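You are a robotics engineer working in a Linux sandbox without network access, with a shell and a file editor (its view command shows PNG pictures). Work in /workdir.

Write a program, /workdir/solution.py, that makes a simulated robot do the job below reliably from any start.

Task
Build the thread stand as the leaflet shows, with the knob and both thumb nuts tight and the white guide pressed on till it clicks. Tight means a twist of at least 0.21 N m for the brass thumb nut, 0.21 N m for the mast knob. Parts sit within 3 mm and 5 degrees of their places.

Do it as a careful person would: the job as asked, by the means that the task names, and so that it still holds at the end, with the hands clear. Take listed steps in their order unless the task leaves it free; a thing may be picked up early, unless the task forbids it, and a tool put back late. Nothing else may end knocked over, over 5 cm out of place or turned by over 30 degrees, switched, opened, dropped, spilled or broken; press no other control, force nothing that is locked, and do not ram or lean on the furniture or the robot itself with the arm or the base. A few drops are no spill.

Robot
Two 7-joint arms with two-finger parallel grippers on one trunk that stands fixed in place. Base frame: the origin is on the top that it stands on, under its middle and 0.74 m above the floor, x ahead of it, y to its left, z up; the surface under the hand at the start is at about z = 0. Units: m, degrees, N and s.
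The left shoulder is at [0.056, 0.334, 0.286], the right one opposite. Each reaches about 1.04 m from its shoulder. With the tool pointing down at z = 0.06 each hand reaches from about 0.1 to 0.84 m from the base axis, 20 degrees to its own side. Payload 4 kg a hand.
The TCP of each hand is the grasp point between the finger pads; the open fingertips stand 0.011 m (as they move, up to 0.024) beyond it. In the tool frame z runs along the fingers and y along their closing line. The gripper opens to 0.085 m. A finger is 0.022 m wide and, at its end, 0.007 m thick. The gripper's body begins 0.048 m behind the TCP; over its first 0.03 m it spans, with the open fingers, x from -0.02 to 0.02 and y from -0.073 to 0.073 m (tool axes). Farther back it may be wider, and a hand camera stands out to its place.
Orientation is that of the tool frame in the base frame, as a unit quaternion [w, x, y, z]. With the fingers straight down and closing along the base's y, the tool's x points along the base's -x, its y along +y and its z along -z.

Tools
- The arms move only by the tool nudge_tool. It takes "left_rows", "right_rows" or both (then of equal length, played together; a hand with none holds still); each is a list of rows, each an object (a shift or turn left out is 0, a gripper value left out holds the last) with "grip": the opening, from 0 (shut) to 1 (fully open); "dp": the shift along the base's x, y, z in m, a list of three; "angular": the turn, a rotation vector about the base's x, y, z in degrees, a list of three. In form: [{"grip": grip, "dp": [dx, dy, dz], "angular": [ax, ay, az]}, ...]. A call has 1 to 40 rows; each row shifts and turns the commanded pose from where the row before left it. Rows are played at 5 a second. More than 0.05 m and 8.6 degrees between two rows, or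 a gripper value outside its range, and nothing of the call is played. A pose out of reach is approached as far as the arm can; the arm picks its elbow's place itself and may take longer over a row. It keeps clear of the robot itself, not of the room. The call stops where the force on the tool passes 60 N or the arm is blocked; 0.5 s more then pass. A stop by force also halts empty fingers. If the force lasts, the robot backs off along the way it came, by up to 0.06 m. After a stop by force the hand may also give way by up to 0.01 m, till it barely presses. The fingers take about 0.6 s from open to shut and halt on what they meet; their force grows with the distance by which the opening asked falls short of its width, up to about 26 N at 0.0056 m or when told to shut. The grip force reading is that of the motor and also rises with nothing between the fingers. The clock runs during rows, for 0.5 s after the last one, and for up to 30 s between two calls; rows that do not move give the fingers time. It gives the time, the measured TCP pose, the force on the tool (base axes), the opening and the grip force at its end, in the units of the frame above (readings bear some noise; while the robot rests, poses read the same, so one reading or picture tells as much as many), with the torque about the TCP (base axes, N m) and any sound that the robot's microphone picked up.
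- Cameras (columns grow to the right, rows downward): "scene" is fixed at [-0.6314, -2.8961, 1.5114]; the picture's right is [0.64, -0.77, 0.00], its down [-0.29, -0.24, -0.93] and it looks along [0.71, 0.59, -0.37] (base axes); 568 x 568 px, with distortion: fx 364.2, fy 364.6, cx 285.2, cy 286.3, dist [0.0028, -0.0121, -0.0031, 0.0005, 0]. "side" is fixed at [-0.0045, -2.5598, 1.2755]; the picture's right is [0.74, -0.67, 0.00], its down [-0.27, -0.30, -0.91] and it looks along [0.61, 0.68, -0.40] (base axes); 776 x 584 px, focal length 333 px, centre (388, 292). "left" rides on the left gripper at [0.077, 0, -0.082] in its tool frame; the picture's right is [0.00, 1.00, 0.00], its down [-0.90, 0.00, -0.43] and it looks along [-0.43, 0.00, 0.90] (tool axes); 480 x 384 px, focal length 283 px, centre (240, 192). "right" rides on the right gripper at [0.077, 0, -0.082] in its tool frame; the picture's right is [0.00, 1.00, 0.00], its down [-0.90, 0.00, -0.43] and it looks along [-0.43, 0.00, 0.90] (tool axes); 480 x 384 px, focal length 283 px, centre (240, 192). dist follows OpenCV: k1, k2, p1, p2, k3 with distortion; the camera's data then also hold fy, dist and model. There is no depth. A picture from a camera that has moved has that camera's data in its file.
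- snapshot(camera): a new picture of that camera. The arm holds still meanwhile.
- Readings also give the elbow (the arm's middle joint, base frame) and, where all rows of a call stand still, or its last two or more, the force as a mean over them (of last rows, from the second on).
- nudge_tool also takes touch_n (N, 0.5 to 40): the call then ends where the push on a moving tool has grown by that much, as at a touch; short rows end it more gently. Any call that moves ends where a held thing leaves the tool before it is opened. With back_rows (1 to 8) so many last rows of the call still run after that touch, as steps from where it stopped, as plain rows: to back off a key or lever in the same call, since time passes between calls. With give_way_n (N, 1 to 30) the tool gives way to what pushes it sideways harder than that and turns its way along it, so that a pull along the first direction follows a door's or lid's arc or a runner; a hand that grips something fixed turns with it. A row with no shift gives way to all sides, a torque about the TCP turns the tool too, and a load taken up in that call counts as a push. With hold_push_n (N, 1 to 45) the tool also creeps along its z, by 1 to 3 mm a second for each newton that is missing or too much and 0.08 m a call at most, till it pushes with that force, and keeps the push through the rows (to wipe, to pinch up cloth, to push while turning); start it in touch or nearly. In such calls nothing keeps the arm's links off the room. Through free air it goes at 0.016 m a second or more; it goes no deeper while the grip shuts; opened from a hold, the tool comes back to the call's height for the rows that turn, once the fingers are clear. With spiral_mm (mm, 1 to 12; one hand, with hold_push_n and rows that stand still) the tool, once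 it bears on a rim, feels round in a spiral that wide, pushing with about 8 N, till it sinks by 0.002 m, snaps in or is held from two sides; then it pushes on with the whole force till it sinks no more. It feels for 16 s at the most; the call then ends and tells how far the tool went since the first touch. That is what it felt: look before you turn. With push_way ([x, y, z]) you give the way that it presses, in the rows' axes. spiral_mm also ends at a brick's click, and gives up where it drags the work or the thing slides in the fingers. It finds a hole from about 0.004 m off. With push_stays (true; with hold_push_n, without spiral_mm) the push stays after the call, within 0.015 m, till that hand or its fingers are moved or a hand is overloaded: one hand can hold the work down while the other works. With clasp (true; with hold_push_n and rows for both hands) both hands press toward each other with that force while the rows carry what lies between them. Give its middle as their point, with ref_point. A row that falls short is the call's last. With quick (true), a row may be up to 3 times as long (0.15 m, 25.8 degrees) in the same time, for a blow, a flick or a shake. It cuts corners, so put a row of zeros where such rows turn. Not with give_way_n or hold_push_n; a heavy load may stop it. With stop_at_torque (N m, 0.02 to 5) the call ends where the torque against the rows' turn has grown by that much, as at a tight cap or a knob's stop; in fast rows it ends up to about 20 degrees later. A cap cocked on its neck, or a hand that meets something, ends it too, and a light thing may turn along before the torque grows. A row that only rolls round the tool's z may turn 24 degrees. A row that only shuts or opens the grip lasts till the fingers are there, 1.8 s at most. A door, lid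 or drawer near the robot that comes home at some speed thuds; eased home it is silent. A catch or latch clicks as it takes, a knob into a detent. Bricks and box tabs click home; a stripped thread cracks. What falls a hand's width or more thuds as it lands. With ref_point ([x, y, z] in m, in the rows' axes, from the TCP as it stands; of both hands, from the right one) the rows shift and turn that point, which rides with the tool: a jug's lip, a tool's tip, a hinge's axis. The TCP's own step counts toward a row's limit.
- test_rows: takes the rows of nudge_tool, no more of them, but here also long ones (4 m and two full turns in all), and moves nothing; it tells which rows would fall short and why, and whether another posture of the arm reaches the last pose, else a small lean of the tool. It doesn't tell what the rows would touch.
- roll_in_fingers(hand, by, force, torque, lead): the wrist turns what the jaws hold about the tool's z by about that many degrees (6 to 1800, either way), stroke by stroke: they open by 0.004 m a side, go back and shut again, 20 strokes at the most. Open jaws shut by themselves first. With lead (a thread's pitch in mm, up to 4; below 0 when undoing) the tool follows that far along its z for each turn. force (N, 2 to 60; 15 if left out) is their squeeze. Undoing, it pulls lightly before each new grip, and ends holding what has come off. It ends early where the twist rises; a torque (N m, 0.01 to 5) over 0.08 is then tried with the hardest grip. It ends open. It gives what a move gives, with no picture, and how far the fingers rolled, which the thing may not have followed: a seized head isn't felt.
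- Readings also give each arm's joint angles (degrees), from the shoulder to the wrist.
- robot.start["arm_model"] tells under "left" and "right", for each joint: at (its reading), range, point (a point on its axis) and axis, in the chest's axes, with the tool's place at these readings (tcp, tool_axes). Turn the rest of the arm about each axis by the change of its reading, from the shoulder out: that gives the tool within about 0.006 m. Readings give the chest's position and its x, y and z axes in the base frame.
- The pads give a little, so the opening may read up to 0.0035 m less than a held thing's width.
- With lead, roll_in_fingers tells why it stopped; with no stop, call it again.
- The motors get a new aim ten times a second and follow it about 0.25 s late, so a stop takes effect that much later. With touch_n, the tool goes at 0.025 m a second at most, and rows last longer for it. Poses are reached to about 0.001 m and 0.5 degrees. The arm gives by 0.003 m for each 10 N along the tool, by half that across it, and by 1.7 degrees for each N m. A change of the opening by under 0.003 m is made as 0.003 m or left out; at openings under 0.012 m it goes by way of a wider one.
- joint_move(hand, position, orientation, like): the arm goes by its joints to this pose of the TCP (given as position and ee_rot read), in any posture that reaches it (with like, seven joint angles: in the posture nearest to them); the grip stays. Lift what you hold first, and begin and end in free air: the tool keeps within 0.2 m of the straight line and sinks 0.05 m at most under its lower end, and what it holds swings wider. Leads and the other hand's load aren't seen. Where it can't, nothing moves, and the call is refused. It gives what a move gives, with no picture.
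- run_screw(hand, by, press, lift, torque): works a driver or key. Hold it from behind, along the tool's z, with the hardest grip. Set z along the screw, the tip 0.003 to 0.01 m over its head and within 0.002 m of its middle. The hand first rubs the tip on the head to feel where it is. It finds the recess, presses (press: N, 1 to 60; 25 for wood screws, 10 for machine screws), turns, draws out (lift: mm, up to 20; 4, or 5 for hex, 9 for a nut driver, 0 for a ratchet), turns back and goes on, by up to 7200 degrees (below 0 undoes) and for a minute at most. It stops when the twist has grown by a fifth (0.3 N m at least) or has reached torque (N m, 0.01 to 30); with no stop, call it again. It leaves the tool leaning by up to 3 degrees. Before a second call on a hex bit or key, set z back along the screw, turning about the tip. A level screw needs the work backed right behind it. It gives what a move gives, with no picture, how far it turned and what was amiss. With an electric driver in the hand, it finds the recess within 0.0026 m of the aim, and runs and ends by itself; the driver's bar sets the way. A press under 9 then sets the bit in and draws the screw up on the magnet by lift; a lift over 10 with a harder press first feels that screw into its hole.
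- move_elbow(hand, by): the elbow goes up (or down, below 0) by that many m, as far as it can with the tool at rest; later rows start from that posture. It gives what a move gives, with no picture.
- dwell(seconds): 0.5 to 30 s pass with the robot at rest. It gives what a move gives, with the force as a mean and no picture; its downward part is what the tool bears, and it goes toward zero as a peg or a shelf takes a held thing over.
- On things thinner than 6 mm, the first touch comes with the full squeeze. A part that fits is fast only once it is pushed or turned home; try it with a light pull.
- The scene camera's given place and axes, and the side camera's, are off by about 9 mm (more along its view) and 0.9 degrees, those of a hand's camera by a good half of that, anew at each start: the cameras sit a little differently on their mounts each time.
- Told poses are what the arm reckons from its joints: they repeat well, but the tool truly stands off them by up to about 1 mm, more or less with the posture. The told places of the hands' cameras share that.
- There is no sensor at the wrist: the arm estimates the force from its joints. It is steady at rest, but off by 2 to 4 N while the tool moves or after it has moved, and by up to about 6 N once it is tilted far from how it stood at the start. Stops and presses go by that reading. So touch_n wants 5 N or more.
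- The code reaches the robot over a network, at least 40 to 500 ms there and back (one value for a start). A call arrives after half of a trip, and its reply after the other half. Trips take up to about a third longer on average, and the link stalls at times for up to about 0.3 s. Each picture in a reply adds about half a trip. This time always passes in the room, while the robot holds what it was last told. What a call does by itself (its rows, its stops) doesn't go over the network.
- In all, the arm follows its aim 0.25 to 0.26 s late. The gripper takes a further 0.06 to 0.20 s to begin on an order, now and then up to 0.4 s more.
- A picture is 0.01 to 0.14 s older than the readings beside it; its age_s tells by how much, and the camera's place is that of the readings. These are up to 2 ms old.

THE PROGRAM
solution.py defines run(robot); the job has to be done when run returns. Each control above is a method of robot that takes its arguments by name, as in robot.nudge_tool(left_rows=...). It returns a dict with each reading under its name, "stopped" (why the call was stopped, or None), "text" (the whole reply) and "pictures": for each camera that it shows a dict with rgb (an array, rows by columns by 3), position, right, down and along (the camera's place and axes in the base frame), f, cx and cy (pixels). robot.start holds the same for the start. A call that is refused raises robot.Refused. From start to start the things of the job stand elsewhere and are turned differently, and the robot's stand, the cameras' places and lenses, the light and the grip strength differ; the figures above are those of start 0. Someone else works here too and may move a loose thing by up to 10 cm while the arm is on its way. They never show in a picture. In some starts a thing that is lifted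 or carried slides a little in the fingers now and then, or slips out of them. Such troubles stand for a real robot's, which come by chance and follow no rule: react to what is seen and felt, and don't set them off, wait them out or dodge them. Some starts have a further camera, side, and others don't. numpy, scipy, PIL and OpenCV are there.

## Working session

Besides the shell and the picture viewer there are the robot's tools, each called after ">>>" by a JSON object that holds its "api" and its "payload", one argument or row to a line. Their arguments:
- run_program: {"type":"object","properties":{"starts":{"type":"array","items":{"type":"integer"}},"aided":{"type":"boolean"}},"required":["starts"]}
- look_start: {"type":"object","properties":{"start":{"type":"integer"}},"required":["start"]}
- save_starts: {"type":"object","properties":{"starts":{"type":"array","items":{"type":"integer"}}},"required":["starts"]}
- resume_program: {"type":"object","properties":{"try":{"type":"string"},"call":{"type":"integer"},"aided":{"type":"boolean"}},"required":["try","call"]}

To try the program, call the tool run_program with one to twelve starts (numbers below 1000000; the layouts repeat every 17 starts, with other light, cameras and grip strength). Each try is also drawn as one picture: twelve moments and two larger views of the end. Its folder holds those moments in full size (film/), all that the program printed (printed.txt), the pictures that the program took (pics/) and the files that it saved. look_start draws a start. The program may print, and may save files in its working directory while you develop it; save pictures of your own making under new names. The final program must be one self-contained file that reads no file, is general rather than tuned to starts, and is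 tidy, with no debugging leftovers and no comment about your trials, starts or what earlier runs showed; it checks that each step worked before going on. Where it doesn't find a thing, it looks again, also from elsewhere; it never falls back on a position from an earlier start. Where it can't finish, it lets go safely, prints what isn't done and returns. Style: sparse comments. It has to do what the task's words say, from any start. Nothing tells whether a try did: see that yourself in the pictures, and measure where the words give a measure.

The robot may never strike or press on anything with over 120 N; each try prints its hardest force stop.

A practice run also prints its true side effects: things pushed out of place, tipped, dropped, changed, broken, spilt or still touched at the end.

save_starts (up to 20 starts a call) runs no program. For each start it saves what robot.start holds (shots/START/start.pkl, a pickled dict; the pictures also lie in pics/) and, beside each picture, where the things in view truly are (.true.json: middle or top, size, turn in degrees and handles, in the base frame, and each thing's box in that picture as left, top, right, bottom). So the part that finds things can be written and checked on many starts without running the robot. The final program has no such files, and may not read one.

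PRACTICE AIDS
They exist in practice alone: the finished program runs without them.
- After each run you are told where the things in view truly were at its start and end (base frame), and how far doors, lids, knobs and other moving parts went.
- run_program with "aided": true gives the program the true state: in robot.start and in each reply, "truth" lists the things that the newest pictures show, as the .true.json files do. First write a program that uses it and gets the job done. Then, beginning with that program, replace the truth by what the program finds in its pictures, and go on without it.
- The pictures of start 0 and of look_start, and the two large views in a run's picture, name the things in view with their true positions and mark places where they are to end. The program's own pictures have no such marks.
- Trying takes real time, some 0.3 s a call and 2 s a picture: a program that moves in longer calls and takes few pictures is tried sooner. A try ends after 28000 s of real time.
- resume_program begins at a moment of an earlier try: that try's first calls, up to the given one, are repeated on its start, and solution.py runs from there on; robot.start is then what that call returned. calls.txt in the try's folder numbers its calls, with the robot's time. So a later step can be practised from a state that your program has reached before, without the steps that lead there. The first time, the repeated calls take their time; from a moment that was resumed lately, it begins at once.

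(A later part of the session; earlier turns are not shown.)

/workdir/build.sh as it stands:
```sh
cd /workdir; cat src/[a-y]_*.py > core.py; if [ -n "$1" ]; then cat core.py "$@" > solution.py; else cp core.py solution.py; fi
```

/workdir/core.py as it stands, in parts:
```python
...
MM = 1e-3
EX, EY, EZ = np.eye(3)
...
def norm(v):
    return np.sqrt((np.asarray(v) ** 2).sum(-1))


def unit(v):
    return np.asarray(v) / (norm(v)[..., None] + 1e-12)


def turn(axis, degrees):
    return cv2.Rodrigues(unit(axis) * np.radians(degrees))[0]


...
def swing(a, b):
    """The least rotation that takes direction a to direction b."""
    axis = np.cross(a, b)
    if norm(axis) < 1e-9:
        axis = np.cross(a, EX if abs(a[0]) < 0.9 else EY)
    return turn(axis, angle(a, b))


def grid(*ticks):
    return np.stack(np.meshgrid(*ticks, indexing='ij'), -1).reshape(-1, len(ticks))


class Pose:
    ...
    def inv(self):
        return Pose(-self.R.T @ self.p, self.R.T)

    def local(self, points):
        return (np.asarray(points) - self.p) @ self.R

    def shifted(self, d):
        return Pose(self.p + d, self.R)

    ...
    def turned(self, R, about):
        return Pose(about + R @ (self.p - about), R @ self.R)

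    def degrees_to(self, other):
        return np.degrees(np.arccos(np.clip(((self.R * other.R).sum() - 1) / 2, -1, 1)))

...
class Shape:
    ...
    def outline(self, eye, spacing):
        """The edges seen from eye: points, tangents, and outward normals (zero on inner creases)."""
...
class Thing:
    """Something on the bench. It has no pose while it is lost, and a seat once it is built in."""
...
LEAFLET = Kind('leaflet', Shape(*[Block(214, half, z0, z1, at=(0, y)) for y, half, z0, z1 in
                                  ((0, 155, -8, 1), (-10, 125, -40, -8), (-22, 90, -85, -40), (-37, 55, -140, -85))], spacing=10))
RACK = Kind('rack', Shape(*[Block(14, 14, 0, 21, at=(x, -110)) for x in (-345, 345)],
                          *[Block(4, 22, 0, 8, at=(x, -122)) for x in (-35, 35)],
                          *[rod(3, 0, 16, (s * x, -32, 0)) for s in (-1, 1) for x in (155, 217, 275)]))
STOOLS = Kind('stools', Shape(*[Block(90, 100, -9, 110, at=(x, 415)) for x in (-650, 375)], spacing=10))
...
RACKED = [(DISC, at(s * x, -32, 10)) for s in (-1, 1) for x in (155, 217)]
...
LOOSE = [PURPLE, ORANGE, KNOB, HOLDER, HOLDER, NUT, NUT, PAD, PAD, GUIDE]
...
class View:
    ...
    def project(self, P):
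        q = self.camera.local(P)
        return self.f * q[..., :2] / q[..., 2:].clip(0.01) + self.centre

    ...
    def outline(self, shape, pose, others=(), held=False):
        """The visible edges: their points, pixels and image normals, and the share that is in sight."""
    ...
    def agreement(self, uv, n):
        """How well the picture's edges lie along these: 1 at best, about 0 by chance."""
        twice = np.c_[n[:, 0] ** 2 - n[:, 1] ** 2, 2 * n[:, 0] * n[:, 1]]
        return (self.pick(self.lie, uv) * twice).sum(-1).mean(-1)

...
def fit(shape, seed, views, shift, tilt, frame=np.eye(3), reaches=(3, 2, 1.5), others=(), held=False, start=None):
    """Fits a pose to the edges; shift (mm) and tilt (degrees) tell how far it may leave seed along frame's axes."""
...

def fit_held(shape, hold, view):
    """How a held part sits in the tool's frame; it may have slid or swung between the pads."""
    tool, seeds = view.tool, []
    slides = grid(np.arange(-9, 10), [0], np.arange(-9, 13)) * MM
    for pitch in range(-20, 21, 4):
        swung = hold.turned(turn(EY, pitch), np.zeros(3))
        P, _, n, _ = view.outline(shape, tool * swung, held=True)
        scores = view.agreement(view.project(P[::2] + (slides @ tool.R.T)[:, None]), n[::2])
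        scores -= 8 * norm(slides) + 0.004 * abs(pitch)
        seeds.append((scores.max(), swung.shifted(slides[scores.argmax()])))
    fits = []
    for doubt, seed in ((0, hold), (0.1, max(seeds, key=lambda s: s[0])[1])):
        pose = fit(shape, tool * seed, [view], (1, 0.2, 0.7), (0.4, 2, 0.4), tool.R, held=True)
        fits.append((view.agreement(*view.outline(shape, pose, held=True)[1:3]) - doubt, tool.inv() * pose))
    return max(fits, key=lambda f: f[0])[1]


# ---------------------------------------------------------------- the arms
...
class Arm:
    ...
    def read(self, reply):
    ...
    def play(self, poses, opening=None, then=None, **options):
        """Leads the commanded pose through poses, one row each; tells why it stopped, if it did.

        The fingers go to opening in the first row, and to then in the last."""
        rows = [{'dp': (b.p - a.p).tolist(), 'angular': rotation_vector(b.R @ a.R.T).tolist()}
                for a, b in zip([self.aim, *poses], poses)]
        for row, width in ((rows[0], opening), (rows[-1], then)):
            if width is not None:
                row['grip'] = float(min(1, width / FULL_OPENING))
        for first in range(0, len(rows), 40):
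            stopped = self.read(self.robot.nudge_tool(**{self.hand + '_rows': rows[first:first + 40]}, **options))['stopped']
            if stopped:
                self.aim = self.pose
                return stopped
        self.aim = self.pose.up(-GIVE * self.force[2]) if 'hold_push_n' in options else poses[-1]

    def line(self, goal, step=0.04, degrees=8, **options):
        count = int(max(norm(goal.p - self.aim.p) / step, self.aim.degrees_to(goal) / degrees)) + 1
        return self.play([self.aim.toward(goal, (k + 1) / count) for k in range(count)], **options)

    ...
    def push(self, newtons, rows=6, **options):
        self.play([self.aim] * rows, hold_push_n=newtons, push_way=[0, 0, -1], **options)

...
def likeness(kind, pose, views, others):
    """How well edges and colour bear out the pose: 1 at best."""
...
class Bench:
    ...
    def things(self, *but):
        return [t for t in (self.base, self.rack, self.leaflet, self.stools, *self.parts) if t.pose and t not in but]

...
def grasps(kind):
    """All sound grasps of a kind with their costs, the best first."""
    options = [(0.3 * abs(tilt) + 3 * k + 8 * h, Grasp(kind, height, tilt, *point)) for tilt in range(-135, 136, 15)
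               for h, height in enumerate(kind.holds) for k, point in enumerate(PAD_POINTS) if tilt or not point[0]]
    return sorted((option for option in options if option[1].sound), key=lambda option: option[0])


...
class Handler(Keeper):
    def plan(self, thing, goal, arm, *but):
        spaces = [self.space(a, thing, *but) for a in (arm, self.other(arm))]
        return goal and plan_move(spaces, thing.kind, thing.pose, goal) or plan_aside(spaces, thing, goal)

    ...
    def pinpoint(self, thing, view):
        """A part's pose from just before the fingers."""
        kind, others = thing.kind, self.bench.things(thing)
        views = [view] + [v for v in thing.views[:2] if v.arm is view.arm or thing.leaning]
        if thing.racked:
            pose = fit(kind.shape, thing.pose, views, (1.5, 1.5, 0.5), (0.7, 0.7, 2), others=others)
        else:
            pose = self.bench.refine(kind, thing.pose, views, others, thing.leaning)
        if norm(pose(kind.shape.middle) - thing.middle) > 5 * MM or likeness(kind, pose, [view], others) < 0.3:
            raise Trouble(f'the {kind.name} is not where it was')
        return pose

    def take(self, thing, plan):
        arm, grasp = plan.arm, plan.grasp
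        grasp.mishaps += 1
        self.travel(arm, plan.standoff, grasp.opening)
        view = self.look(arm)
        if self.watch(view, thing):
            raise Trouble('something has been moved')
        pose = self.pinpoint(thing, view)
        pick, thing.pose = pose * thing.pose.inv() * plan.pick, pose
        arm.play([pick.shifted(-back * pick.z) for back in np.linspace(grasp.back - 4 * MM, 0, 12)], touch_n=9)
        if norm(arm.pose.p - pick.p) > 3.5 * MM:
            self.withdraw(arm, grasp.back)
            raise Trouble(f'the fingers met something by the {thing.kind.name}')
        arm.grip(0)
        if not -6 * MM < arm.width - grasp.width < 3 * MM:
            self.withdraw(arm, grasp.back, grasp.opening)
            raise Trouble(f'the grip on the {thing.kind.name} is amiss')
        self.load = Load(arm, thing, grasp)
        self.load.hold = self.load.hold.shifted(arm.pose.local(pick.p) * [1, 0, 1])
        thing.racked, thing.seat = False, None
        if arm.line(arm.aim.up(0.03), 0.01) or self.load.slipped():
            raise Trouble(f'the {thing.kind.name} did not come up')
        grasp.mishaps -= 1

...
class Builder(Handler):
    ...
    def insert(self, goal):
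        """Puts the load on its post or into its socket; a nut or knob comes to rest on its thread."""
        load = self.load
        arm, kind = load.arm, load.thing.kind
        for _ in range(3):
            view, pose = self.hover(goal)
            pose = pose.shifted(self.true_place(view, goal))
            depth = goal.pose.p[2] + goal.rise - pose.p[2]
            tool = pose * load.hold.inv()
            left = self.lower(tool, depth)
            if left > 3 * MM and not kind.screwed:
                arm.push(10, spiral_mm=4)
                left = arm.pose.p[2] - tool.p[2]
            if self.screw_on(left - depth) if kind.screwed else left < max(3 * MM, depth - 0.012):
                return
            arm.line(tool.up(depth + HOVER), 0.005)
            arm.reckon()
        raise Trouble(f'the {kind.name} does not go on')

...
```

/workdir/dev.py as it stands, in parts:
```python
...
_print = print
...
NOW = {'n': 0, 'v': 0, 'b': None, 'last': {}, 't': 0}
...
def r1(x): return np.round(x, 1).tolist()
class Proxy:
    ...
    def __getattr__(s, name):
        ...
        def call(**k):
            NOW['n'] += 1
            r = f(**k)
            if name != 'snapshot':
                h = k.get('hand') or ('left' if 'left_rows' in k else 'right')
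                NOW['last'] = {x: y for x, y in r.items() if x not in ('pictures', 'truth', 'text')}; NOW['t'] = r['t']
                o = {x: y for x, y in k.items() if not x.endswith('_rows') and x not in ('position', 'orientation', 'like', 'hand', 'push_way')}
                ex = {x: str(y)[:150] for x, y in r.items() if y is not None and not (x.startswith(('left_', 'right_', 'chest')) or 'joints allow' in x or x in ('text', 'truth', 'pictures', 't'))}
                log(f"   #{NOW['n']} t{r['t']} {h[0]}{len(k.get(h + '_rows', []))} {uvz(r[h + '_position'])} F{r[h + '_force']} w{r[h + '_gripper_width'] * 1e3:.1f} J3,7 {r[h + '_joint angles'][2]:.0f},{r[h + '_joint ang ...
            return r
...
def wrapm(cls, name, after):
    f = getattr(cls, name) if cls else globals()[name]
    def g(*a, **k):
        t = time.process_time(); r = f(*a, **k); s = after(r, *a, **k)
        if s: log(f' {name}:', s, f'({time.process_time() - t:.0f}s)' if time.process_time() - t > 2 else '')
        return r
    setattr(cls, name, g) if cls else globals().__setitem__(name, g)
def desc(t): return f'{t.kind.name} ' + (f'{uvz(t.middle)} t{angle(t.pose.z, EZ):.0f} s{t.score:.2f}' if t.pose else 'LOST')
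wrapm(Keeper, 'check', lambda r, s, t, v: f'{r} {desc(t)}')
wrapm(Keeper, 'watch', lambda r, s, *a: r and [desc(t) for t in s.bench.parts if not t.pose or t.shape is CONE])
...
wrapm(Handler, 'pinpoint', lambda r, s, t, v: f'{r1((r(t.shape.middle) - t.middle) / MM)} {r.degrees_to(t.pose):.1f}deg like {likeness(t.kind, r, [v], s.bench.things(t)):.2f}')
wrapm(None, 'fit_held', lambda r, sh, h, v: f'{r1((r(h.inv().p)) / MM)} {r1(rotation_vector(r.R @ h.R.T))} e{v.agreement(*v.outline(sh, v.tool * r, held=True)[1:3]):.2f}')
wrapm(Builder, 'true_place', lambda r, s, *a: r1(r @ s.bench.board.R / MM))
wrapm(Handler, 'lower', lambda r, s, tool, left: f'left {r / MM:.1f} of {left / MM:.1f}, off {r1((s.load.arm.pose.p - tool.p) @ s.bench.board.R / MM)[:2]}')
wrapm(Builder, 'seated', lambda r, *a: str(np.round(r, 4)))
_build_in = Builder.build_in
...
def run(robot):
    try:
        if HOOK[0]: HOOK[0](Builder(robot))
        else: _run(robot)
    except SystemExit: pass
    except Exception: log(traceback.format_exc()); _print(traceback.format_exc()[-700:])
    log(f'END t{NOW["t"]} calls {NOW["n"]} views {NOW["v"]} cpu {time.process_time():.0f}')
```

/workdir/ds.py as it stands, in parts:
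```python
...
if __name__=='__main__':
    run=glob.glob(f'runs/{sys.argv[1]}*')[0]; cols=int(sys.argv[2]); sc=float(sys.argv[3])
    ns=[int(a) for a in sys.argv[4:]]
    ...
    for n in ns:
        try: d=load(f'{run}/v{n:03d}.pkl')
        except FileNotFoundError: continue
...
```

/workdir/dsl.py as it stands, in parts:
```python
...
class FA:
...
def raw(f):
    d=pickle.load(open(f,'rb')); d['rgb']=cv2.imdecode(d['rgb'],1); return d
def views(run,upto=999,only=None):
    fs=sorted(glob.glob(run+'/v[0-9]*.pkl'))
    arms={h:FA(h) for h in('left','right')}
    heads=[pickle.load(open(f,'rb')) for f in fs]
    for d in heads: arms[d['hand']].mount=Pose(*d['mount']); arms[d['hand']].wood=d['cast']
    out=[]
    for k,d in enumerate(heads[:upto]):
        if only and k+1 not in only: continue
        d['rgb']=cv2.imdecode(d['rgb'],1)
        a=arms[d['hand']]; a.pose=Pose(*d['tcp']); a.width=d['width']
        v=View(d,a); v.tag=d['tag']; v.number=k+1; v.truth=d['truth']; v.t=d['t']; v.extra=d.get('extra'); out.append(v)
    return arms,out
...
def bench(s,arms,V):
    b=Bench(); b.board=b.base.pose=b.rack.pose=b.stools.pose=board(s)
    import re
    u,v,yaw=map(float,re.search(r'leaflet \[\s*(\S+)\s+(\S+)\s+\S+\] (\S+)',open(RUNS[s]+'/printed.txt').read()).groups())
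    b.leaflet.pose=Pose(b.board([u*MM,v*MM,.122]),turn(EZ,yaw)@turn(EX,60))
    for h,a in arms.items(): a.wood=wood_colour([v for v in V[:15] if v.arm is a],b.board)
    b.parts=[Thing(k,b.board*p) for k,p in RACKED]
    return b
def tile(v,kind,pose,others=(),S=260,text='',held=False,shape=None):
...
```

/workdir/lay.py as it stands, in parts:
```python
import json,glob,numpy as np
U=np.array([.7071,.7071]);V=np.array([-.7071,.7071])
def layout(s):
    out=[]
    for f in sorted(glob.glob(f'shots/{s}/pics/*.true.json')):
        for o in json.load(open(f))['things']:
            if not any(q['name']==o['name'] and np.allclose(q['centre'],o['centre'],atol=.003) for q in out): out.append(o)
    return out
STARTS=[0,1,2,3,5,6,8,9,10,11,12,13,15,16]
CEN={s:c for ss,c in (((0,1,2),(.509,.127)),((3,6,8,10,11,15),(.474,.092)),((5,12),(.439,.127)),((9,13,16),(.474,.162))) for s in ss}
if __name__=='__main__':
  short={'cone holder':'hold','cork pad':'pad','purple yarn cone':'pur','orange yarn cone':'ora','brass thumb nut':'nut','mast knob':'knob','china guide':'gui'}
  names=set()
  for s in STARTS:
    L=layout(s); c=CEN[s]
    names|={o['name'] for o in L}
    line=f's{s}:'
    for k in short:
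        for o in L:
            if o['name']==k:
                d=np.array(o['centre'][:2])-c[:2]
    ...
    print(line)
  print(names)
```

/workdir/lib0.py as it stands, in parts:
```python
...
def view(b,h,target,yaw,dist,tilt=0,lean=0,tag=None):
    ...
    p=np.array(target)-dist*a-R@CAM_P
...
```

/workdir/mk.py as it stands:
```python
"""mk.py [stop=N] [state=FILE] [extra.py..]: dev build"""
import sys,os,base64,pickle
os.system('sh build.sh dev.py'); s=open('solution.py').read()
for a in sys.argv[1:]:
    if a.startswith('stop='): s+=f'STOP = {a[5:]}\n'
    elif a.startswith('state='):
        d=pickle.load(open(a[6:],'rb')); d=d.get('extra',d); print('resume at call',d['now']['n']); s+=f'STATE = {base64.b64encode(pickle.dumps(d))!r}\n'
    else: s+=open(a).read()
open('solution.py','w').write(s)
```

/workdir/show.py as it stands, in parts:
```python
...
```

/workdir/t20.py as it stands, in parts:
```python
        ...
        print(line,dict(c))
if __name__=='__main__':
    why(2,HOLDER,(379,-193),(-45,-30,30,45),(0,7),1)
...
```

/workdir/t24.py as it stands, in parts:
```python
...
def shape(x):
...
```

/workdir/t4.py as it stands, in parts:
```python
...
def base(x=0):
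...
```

```bash
cd /workdir; cat runs/016_start0/printed.txt | head -12 | cut -c1-200; grep -v '^   ' runs/016_start0/log.txt | cut -c1-420 | head -90
```

```text
0, 12)], touch_n=9)
    ~~~~~~~~^^^^^^^^^^^^^^^^^^^^^^^^^^^^^^^^^^^^^^^^^^^^^^^^^^^^^^^^^^^^^^^^^^^^^^^^^^^^^^^^^^^^^^^^^^^^^^^
  File "solution.py", line 636, in play
    stopped = self.read(self.robot.nudge_tool(**{self.hand + '_rows': rows[first:first + 40]}, **options))['stopped']
                        ~~~~~~~~~~~~~~~~~~~~~^^^^^^^^^^^^^^^^^^^^^^^^^^^^^^^^^^^^^^^^^^^^^^^^^^^^^^^^^^^^
  File "solution.py", line 1651, in call
    r = f(**k)
           ~~~~~~~~~~~~^^
 take_stock: ['purple yarn cone [-356.1, 40.9, 57.6] t0 s0.82', 'orange yarn cone [73.3, -206.6, 47.8] t1 s0.77', 'mast knob [180.0, 71.3, 12.1] t1 s0.77', 'cone holder [365.0, 58.5, 28.7] t1 s0.80', 'cone holder [-441.2, 4.9, 18.8] t0 s0.64', 'brass thumb nut [260.6, -185.7, -0.8] t0 s0.85', 'brass thumb nut [-318.1, -55.8, 7.7] t0 s0.84', 'cork pad [-225.5, -114.7, 1.0] t0 s0.77', 'cork pad [404.5, -19.0, 5.2] t17 
STEP 0 china guide after call 37 t72.2 cpu 15
 check: True china guide [-190.2, 24.3, 8.6] t91 s0.70 
 plan: right cost 104 tilt 45 tool [-19.4, 0.0, 20.5] w 17.9 to [0.0, -52.0, 24.0] 
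 pinpoint: [-0.1, 0.1, 0.3] 0.9deg like 0.54 
 fit_held: [-2.3, -0.3, 3.5] [0.5, 10.6, -0.1] e0.99 
 fit_held: [0.1, 0.4, -0.7] [-0.4, 0.2, 0.4] e0.99 
 true_place: [0.1, -0.2, 0.0] 
 lower: left 11.5 of 10.5, off [0.2, -0.1] 
 fit_held: [0.4, -0.3, -1.0] [0.5, -0.1, -0.2] e0.97 
 true_place: [-0.2, -0.1, 0.0] 
 lower: left 11.8 of 10.5, off [0.4, 0.5] 
 seated: [9.39e-01 1.00e-04] 
STEP 1 tension disc after call 64 t144.6 cpu 18
 check: True tension disc [-154.5, -31.9, 12.2] t0 s0.00 
 plan: right cost 18 tilt 0 tool [0.0, 0.0, 21.7] w 30.0 to [-66.0, -52.0, 24.0] 
 pinpoint: [-0.3, -0.5, 0.3] 0.6deg like 0.85 
 fit_held: [1.0, -0.3, 0.8] [0.2, -0.3, 0.0] e0.66 
 true_place: [-0.1, 0.3, 0.0] 
 lower: left -0.4 of 34.5, off [-0.1, 0.7] 
 seated: [7.219e-01 3.000e-04] 
STEP 2 tension disc after call 77 t164.0 cpu 20
 check: True tension disc [-217.1, -31.5, 12.3] t0 s0.00 
 plan: right cost 33 tilt 0 tool [0.0, 0.0, 21.7] w 30.0 to [-66.0, -52.0, 28.4] (4s)
 pinpoint: [0.1, -0.1, 0.1] 0.1deg like 0.87 
 fit_held: [0.1, 0.2, 0.1] [-0.1, -0.7, -0.0] e0.64 
 true_place: [0.8, 0.5, 0.0] 
 lower: left -0.2 of 27.6, off [-0.7, 0.1] 
 seated: [6.89e-01 5.00e-04] 
STEP 3 tension disc after call 90 t186.5 cpu 25
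 check: True tension disc [154.6, -32.0, 12.1] t0 s0.00 
 plan: left cost 18 tilt 0 tool [0.0, 0.0, 21.7] w 30.0 to [66.0, -52.0, 24.0] 
 pinpoint: [0.0, 0.5, 0.2] 0.5deg like 0.80 
 fit_held: [0.6, -0.1, -0.2] [0.3, -1.1, 0.0] e0.59 
 true_place: [-0.2, 0.3, 0.0] 
 lower: left -0.2 of 34.5, off [0.4, -0.2] 
 seated: [0.7797 0.0019] 
STEP 4 tension disc after call 104 t212.4 cpu 26
 check: True tension disc [217.0, -32.1, 12.3] t0 s0.00 
 plan: left cost 32 tilt 0 tool [0.0, 0.0, 21.7] w 30.0 to [66.0, -52.0, 28.4] (2s)
 pinpoint: [-0.4, 0.1, 0.1] 0.3deg like 0.79 
 fit_held: [-0.1, 0.1, -0.2] [-0.1, -0.5, -0.0] e0.61 
 true_place: [-0.4, -0.1, 0.0] 
 lower: left 0.2 of 27.6, off [-0.5, -0.0] 
 seated: [0.6935 0.001 ] 
STEP 5 tension spring after call 117 t232.9 cpu 29
 check: True tension spring [-274.8, -31.8, 18.8] t1 s0.00 
 plan: right cost 34 tilt 0 tool [0.0, 0.0, 27.5] w 13.5 to [-66.0, -52.0, 32.8] (6s)
 pinpoint: [0.3, -1.3, -0.7] 0.8deg like 0.67 
 fit_held: [1.0, -0.3, -0.6] [0.4, -2.7, 0.0] e0.62 
 true_place: [0.0, 0.2, 0.0] 
 lower: left 11.2 of 25.7, off [-0.1, -0.0] 
 seated: [0.3722 0.0013] 
STEP 6 tension spring after call 132 t270.7 cpu 36
 check: True tension spring [274.7, -32.2, 18.8] t2 s0.00 
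 plan: left cost 35 tilt 0 tool [0.0, 0.0, 27.5] w 13.5 to [66.0, -52.0, 32.8] (3s)
 pinpoint: [-0.6, 0.3, -0.8] 1.5deg like 0.75 
 fit_held: [-7.6, 0.3, 7.5] [-0.4, 3.0, -0.1] e0.76 
 fit_held: [-0.7, 0.2, 0.5] [-0.3, 0.2, -0.1] e0.67 
 true_place: [-0.5, 0.5, 0.0] 
 lower: left 17.0 of 25.7, off [-0.2, 0.1] 
 seated: [ 1.241e-01 -1.000e-04] 
STEP 7 brass thumb nut after call 149 t303.0 cpu 40
 check: True brass thumb nut [-318.0, -55.8, 7.8] t1 s0.83 
 plan: right cost 36 tilt 0 tool [0.0, 0.0, 29.4] w 27.2 to [-66.0, -52.0, 50.8] 
 pinpoint: [-0.0, -0.1, -0.9] 10.4deg like 0.79 
Traceback (most recent call last):
  File "solution.py", line 1725, in run
  File "solution.py", line 1624, in run
  File "solution.py", line 1609, in build
  File "solution.py", line 1709, in build_in
  File "solution.py", line 1591, in build_in
  File "solution.py", line 1360, in fetch
  File "solution.py", line 1389, in take
  File "solution.py", line 636, in play
  File "solution.py", line 1651, in call
Refused: row 1 steps farther than a row can; nothing moved

END t312.5 calls 155 views 48 cpu 41
```

```bash
cd /workdir && awk '/STEP 0/,/STEP 1 /' runs/016_start0/log.txt | cut -c1-260 | grep '^   '; awk '/STEP 5/,/STEP 7 /' runs/016_start0/log.txt | cut -c1-260 | grep '^   ' | grep -E 'view|touch|spiral'
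```

```text
   #38 t88.5 l13 [286.3, 355.5, 331.0] F[0.0, -1.2, 1.4] w85.1 J3,7 14,7  
   #39 t92.8 r18 [-203.4, 0.8, 113.4] F[-1.1, 0.9, -0.6] w85.1 J3,7 6,63  
   view 16 #40 look_at
   #41 t98.4 r13 [-225.7, 45.4, 59.0] F[0.1, 0.8, 2.4] w31.7 J3,7 27,-14  
   view 17 #42 take
   #43 t101.6 r12 [-197.1, 28.9, 28.9] F[-0.2, 0.8, 2.4] w31.7 J3,7 23,-18 {'touch_n': 9} 
   #44 t102.8 r1 [-197.2, 28.8, 28.8] F[0.0, 0.7, 2.3] w18.0 J3,7 23,-18  
   #45 t104.2 r4 [-197.4, 28.7, 58.4] F[0.4, 0.4, -0.5] w18.0 J3,7 28,-12  
   #46 t111.2 r22 [-7.6, -70.4, 70.1] F[0.4, -0.4, -0.4] w18.0 J3,7 -4,120  
   view 18 #47 hover
   #48 t112.9 r3 [-1.7, -72.0, 73.5] F[1.0, 0.4, -0.3] w18.0 J3,7 0,117  
   view 19 #49 hover
   #50 t115.8 r13 [-1.5, -71.8, 59.7] F[1.2, 0.2, 1.4] w18.0 J3,7 -0,117 {'touch_n': 7} {'stopped': "stopped in row 10 (right hand): the force on the tool changed by as much as was asked; the commanded pose now lies on the row's line, as far along as ", 'stopp
   #51 t121.2 r6 [-2.0, -67.9, 51.3] F[1.9, 1.1, -0.3] w18.0 J3,7 -1,118 {'hold_push_n': 10, 'spiral_mm': 4} {'stopped': 'stopped in row 6 (right hand): it sank and bears again, or is held from two sides; the commanded pose is now the measured one', 'the right
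   #52 t122.8 r5 [-1.8, -71.7, 73.5] F[0.7, 0.5, -2.4] w18.0 J3,7 -1,117  
   #53 t123.7 r1 [-1.9, -71.6, 72.6] F[0.7, 0.6, -2.8] w18.0 J3,7 -1,117  
   view 20 #54 hover
   #55 t126.1 r11 [-1.3, -70.9, 58.9] F[0.2, 1.1, 1.3] w18.0 J3,7 -1,117 {'touch_n': 7} {'stopped': "stopped in row 8 (right hand): the force on the tool changed by as much as was asked; the commanded pose now lies on the row's line, as far along as t", 'stopp
   #56 t133.7 r6 [-1.4, -68.1, 44.9] F[0.8, 0.4, 0.5] w18.0 J3,7 -2,118 {'hold_push_n': 10, 'spiral_mm': 4} {'stopped': 'stopped in row 6 (right hand): it sank and bears again, or is held from two sides; the commanded pose is now the measured one', 'the right 
   #57 t134.7 r1 [-1.6, -68.2, 44.0] F[1.0, 0.2, -1.2] w26.8 J3,7 -2,118  
   #58 t136.1 r4 [-3.3, -94.4, 81.2] F[1.0, 1.5, -1.2] w26.8 J3,7 -2,117  
   view 21 #59 let_go
   #60 t138.2 r5 [0.6, -51.5, 100.4] F[0.7, -0.6, -1.4] w0.0 J3,7 14,95  
   #61 t138.9 r1 [0.6, -51.4, 80.5] F[0.0, 0.5, 0.0] w0.0 J3,7 15,96  
   #62 t141.2 r8 [0.2, -52.0, 72.7] F[-1.2, -0.2, 5.7] w0.0 J3,7 14,96 {'hold_push_n': 6} 
   #63 t143.4 r8 [0.3, -52.1, 71.5] F[-7.7, -5.7, 22.7] w0.0 J3,7 14,96 {'hold_push_n': 22} {'heard': 'snap'}
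   #64 t144.6 r3 [0.0, -52.1, 97.9] F[-0.5, -0.6, -2.6] w0.0 J3,7 14,96  
   view 38 #120 look_at
   view 39 #122 take
   #123 t251.0 r12 [-275.8, -32.4, 36.6] F[0.3, -0.2, 0.0] w27.5 J3,7 13,72 {'touch_n': 9} 
   view 40 #127 hover
   #128 t259.7 r16 [-66.7, -52.6, 71.6] F[0.2, 1.3, -0.6] w12.3 J3,7 20,55 {'touch_n': 7} {'stopped': "stopped in row 16 (right hand): the force on the tool changed by as much as was asked; the commanded pose now lies on the row's line, as far along as ", 'sto
   #129 t268.5 r6 [-69.6, -53.2, 58.7] F[0.5, 1.5, 0.4] w12.3 J3,7 18,56 {'hold_push_n': 10, 'spiral_mm': 4} {'stopped': 'stopped in row 6 (right hand): it sank and bears again, or is held from two sides; the commanded pose is now the measured one', 'the right
   view 41 #132 let_go
   view 42 #135 look_at
   view 43 #137 take
   #138 t286.6 l12 [274.0, -31.8, 36.8] F[1.9, -0.9, 0.5] w27.3 J3,7 2,17 {'touch_n': 9} 
   view 44 #142 hover
   view 45 #144 hover
   #145 t296.2 l16 [65.0, -59.1, 85.7] F[-0.3, -0.2, -2.1] w12.8 J3,7 -4,25 {'touch_n': 7} {'stopped': "stopped in row 14 (left hand): the force on the tool changed by as much as was asked; the commanded pose now lies on the row's line, as far along as t", 'st
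   #146 t300.4 l6 [64.6, -61.3, 71.5] F[0.3, -1.0, -0.3] w12.3 J3,7 -4,25 {'hold_push_n': 10, 'spiral_mm': 4} {'stopped': 'stopped in row 6 (left hand): it sank and bears again, or is held from two sides; the commanded pose is now the measured one', 'the left 
   view 46 #149 let_go
```

```bash
cd /workdir && export OMP_NUM_THREADS=1 && cat > rv.py <<'E'
"""load logged views with their state"""
from dsl import *
kinds={k.name:k for k in LOOSE+[r[0] for r in RACKED]}
def P(p): return p and Pose(*p)
def load(run,n):
    d=raw(f'{run}/v{n:03d}.pkl'); a=FA(d['hand']); a.mount=Pose(*d['mount']); a.wood=d['cast']; a.pose=Pose(*d['tcp']); a.width=d['width']
    v=View(d,a); v.tag=d['tag']; v.number=n; v.truth=d['truth']; v.t=d['t']; e=v.state=d['extra']
    B=v.bench=Bench(); B.board=B.rack.pose=B.stools.pose=P(e['board']); B.base.pose=P(e['base']); B.leaflet.pose=P(e['leaflet'])
    for nm,p,le,ra,se,la in e['parts']:
        t=Thing(kinds[nm],P(p),le,ra); t.seat=P(se); B.parts.append(t)
    v.held=e['load'] and B.parts[e['load'][0]]; v.hold=e['load'] and P(e['load'][1]); v.grasp=e['load'] and grasps(v.held.kind)[e['load'][4]][1]
    return v
def tags(run): return [(k+1,pickle.load(open(f,'rb'))['tag']) for k,f in enumerate(sorted(glob.glob(run+'/v[0-9]*.pkl')))]
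def sheet(T,cols):
    T=list(T)
    while len(T)%cols: T.append(0*T[0])
    cv2.imwrite('v.png',np.vstack([np.hstack(T[i:i+cols]) for i in range(0,len(T),cols)]))
def full(v,scale=1,over=True):
    im=cv2.resize(np.ascontiguousarray(v.rgb[:,:,::-1]),None,fx=scale,fy=scale,interpolation=cv2.INTER_CUBIC)
    for t in v.bench.things() if over else ():
        if t.kind in(LEAFLET,STOOLS,RACK): continue
        for p in (v.outline(t.shape,t.pose,(),t is v.held)[1]+.5)*scale-.5: cv2.circle(im,(int(p[0]*8),int(p[1]*8)),5,(255,255,0),-1,cv2.LINE_AA,3)
    cv2.putText(im,f'{v.number} {v.tag}',(3,13),0,.5,(0,255,255),1); return im
if __name__=='__main__':
    run=glob.glob(f'runs/{sys.argv[1]}')[0]
    sheet([full(load(run,abs(int(n))),float(sys.argv[3]),int(n)>0) for n in sys.argv[4:]],int(sys.argv[2]))
E
cat > t28.py <<'E'
from rv import *
run='runs/016_start0'; T=[]
for n,tag in tags(run):
    if tag=='hover':
        v=load(run,n); k=v.held.kind; nominal=v.tool*v.grasp.tool.inv()
        T+=[tile(v,k,nominal,S=230,held=True,text='nom'),tile(v,k,v.tool*fit_held(k.shape,v.hold,v),S=230,held=True,text='fit')]
sheet(T,6)
E
python3 t28.py
```

```text
(no output)
```

View /workdir/v.png

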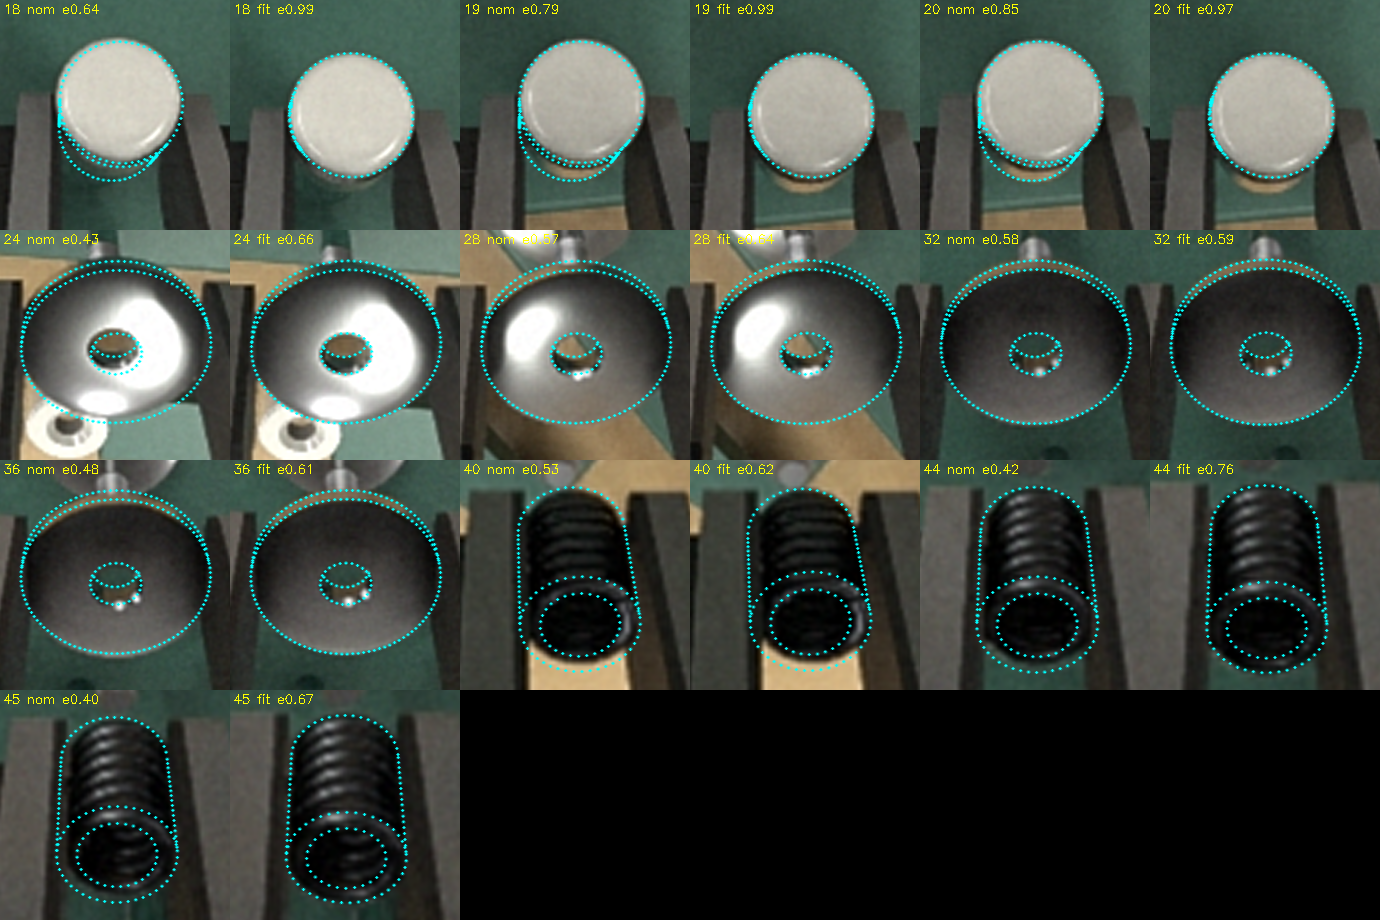

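```bash
cd /workdir && export OMP_NUM_THREADS=1 && python3 rv.py '016_*' 3 1 21 25 29 41 46 44
```

```text
(no output)
```

View /workdir/v.png

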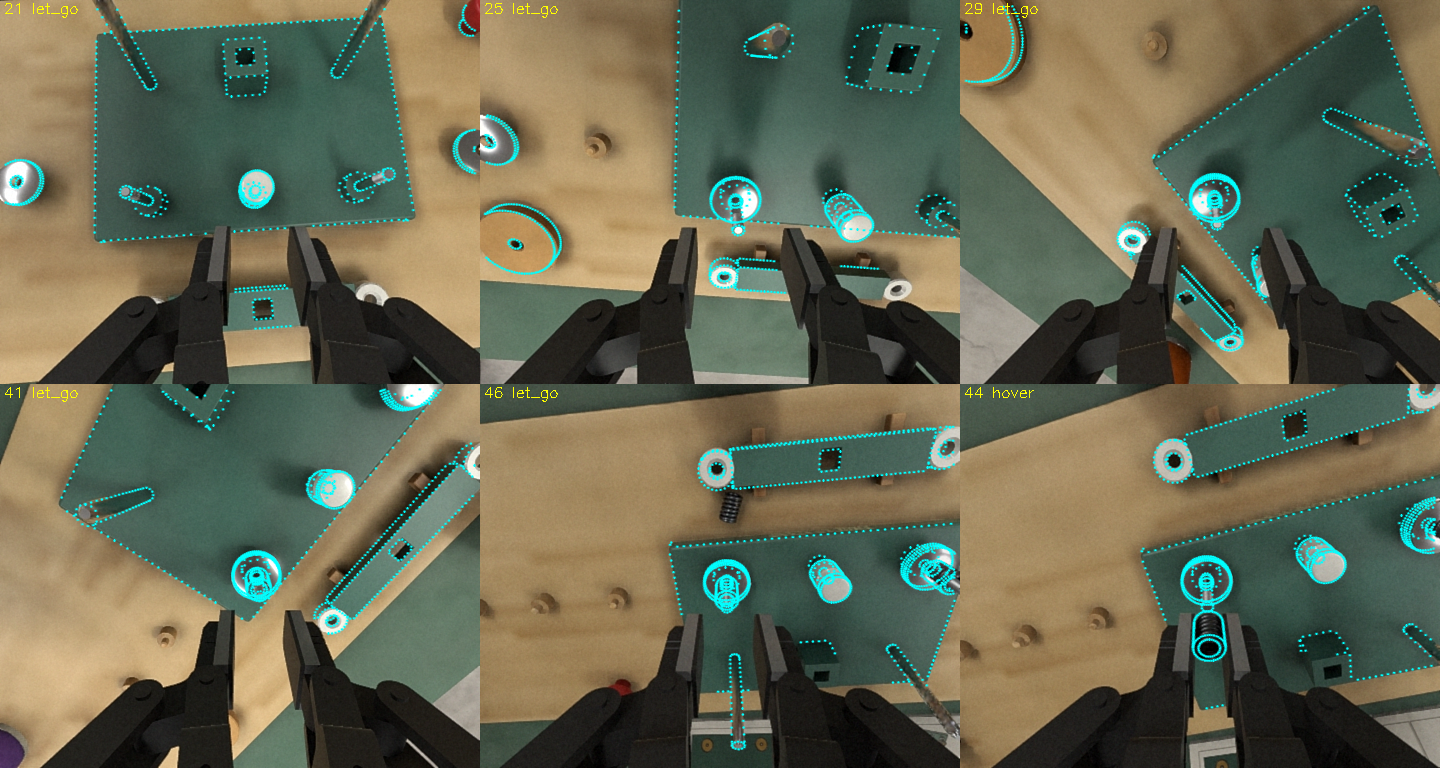

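```bash
cd /workdir && export OMP_NUM_THREADS=1 && cat > ed.py <<'E'
def sub(p,a,b,n=1):
    p=p if '/' in p or p.endswith('.py') else __import__('glob').glob(f'src/{p}_*.py')[0]
    s=open(p).read(); assert s.count(a)>=1,(p,a); open(p,'w').write(s.replace(a,b) if n==0 else s.replace(a,b,n))
def between(p,a,b,new):
    p=p if '/' in p or p.endswith('.py') else __import__('glob').glob(f'src/{p}_*.py')[0]
    s=open(p).read(); i=s.index(a); j=s.index(b,i+1) if b else len(s); open(p,'w').write(s[:i]+new+s[j:])
E
python3 - <<'E'
from ed import *
between('d','def fit_held',None,'''def fit_held(shape, hold, view):
    """How a held part sits in the tool's frame. One view tells no depth, so it is taken to have slid only if it plainly has."""
    tool, seeds = view.tool, []
    slides = grid(np.arange(-9, 10), [0], np.arange(-9, 16)) * MM
    for pitch in range(-21, 22, 3):
        swung = hold.turned(turn(EY, pitch), np.zeros(3))
        P, _, n, _ = view.outline(shape, tool * swung, held=True)
        scores = view.agreement(view.project(P[::2] + (slides @ tool.R.T)[:, None]), n[::2])
        scores -= norm(slides * [25, 0, 10]) + 0.006 * abs(pitch)
        seeds.append((scores.max(), swung.shifted(slides[scores.argmax()])))
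    near, far = (fit(shape, tool * seed, [view], (0.6, 0.15, 0.6), (0.3, 1, 0.3), tool.R, held=True)
                 for seed in (hold, max(seeds, key=lambda s: s[0])[1]))
    P, uv, n, _ = view.outline(shape, near, held=True)
    apart = abs(((view.project(far(near.local(P))) - uv) * n).sum(1)).mean()
    gain = view.agreement(*view.outline(shape, far, held=True)[1:3]) - view.agreement(uv, n)
    return tool.inv() * (far if apart > 1.6 and gain > 0.15 else near)
''')
sub('e','''            if stopped:
                self.aim = self.pose
                return stopped
''','''            if stopped:
                self.aim = self.pose
                if 'touch_n' in options and len(poses) > 1:
                    way = unit(poses[-1].p - poses[-2].p)
                    self.aim = poses[-1].shifted(way * (way @ (self.pose.p - poses[-1].p)))
                return stopped
''')
sub('k','''        pick, thing.pose = pose * thing.pose.inv() * plan.pick, pose
''','''        pick, thing.pose = pose * thing.pose.inv() * plan.pick, pose
''')
sub('k','''        if norm(pose(kind.shape.middle) - thing.middle) > 5 * MM or likeness(kind, pose, [view], others) < 0.3:
''','''        if not kind.turns:
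            pose = Pose(pose.p, swing(thing.pose.z, pose.z) @ thing.pose.R)
        if (norm(pose(kind.shape.middle) - thing.middle) > 5 * MM or pose.degrees_to(thing.pose) > 7
                or likeness(kind, pose, [view], others) < 0.3):
''')
sub('l','''                arm.push(10, spiral_mm=4)
''','''                arm.push(10, 8, **{'spiral_mm': 4} if left > depth - 5 * MM else {})
''')
sub('dev.py',"""e{v.agreement(*v.outline(sh, v.tool * r, held=True)[1:3]):.2f}')""","""e{v.agreement(*v.outline(sh, v.tool * r, held=True)[1:3]):.2f} ' + held_truth(v, r))""")
sub('dev.py',"wrapm(Keeper, 'check'","""def held_truth(v, hold):
    t = NOW['b'].load.thing; c = (v.tool * hold)(t.shape.middle)
    return ' '.join(f"true-est {r1(v.tool.R.T @ (o['centre'] - c) / MM)} tilt {o['tilt']}" for o in v.arm.shot.get('truth') or [] if o['name'] == t.kind.name and norm(o['centre'] - c) < 0.025)
wrapm(Keeper, 'check'""")
sub('dev.py',"ex = {x: str(y)[:150] for x, y in r.items()","ex = {x[:14]: str(y)[:150] if x != 'stopped' else y[11:18] + y[y.find(':'):][:60] for x, y in r.items()")
sub('dev.py',"_print(traceback.format_exc()[-700:])","_print('CRASH', traceback.format_exc()[-150:])")
sub('dev.py',"lambda r, *a: str(np.round(r, 4)))","lambda r, *a: f'{r[0]:.2f} {r[1] / MM:.1f}')")
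E
python3 mk.py
```

```text
(no output)
```

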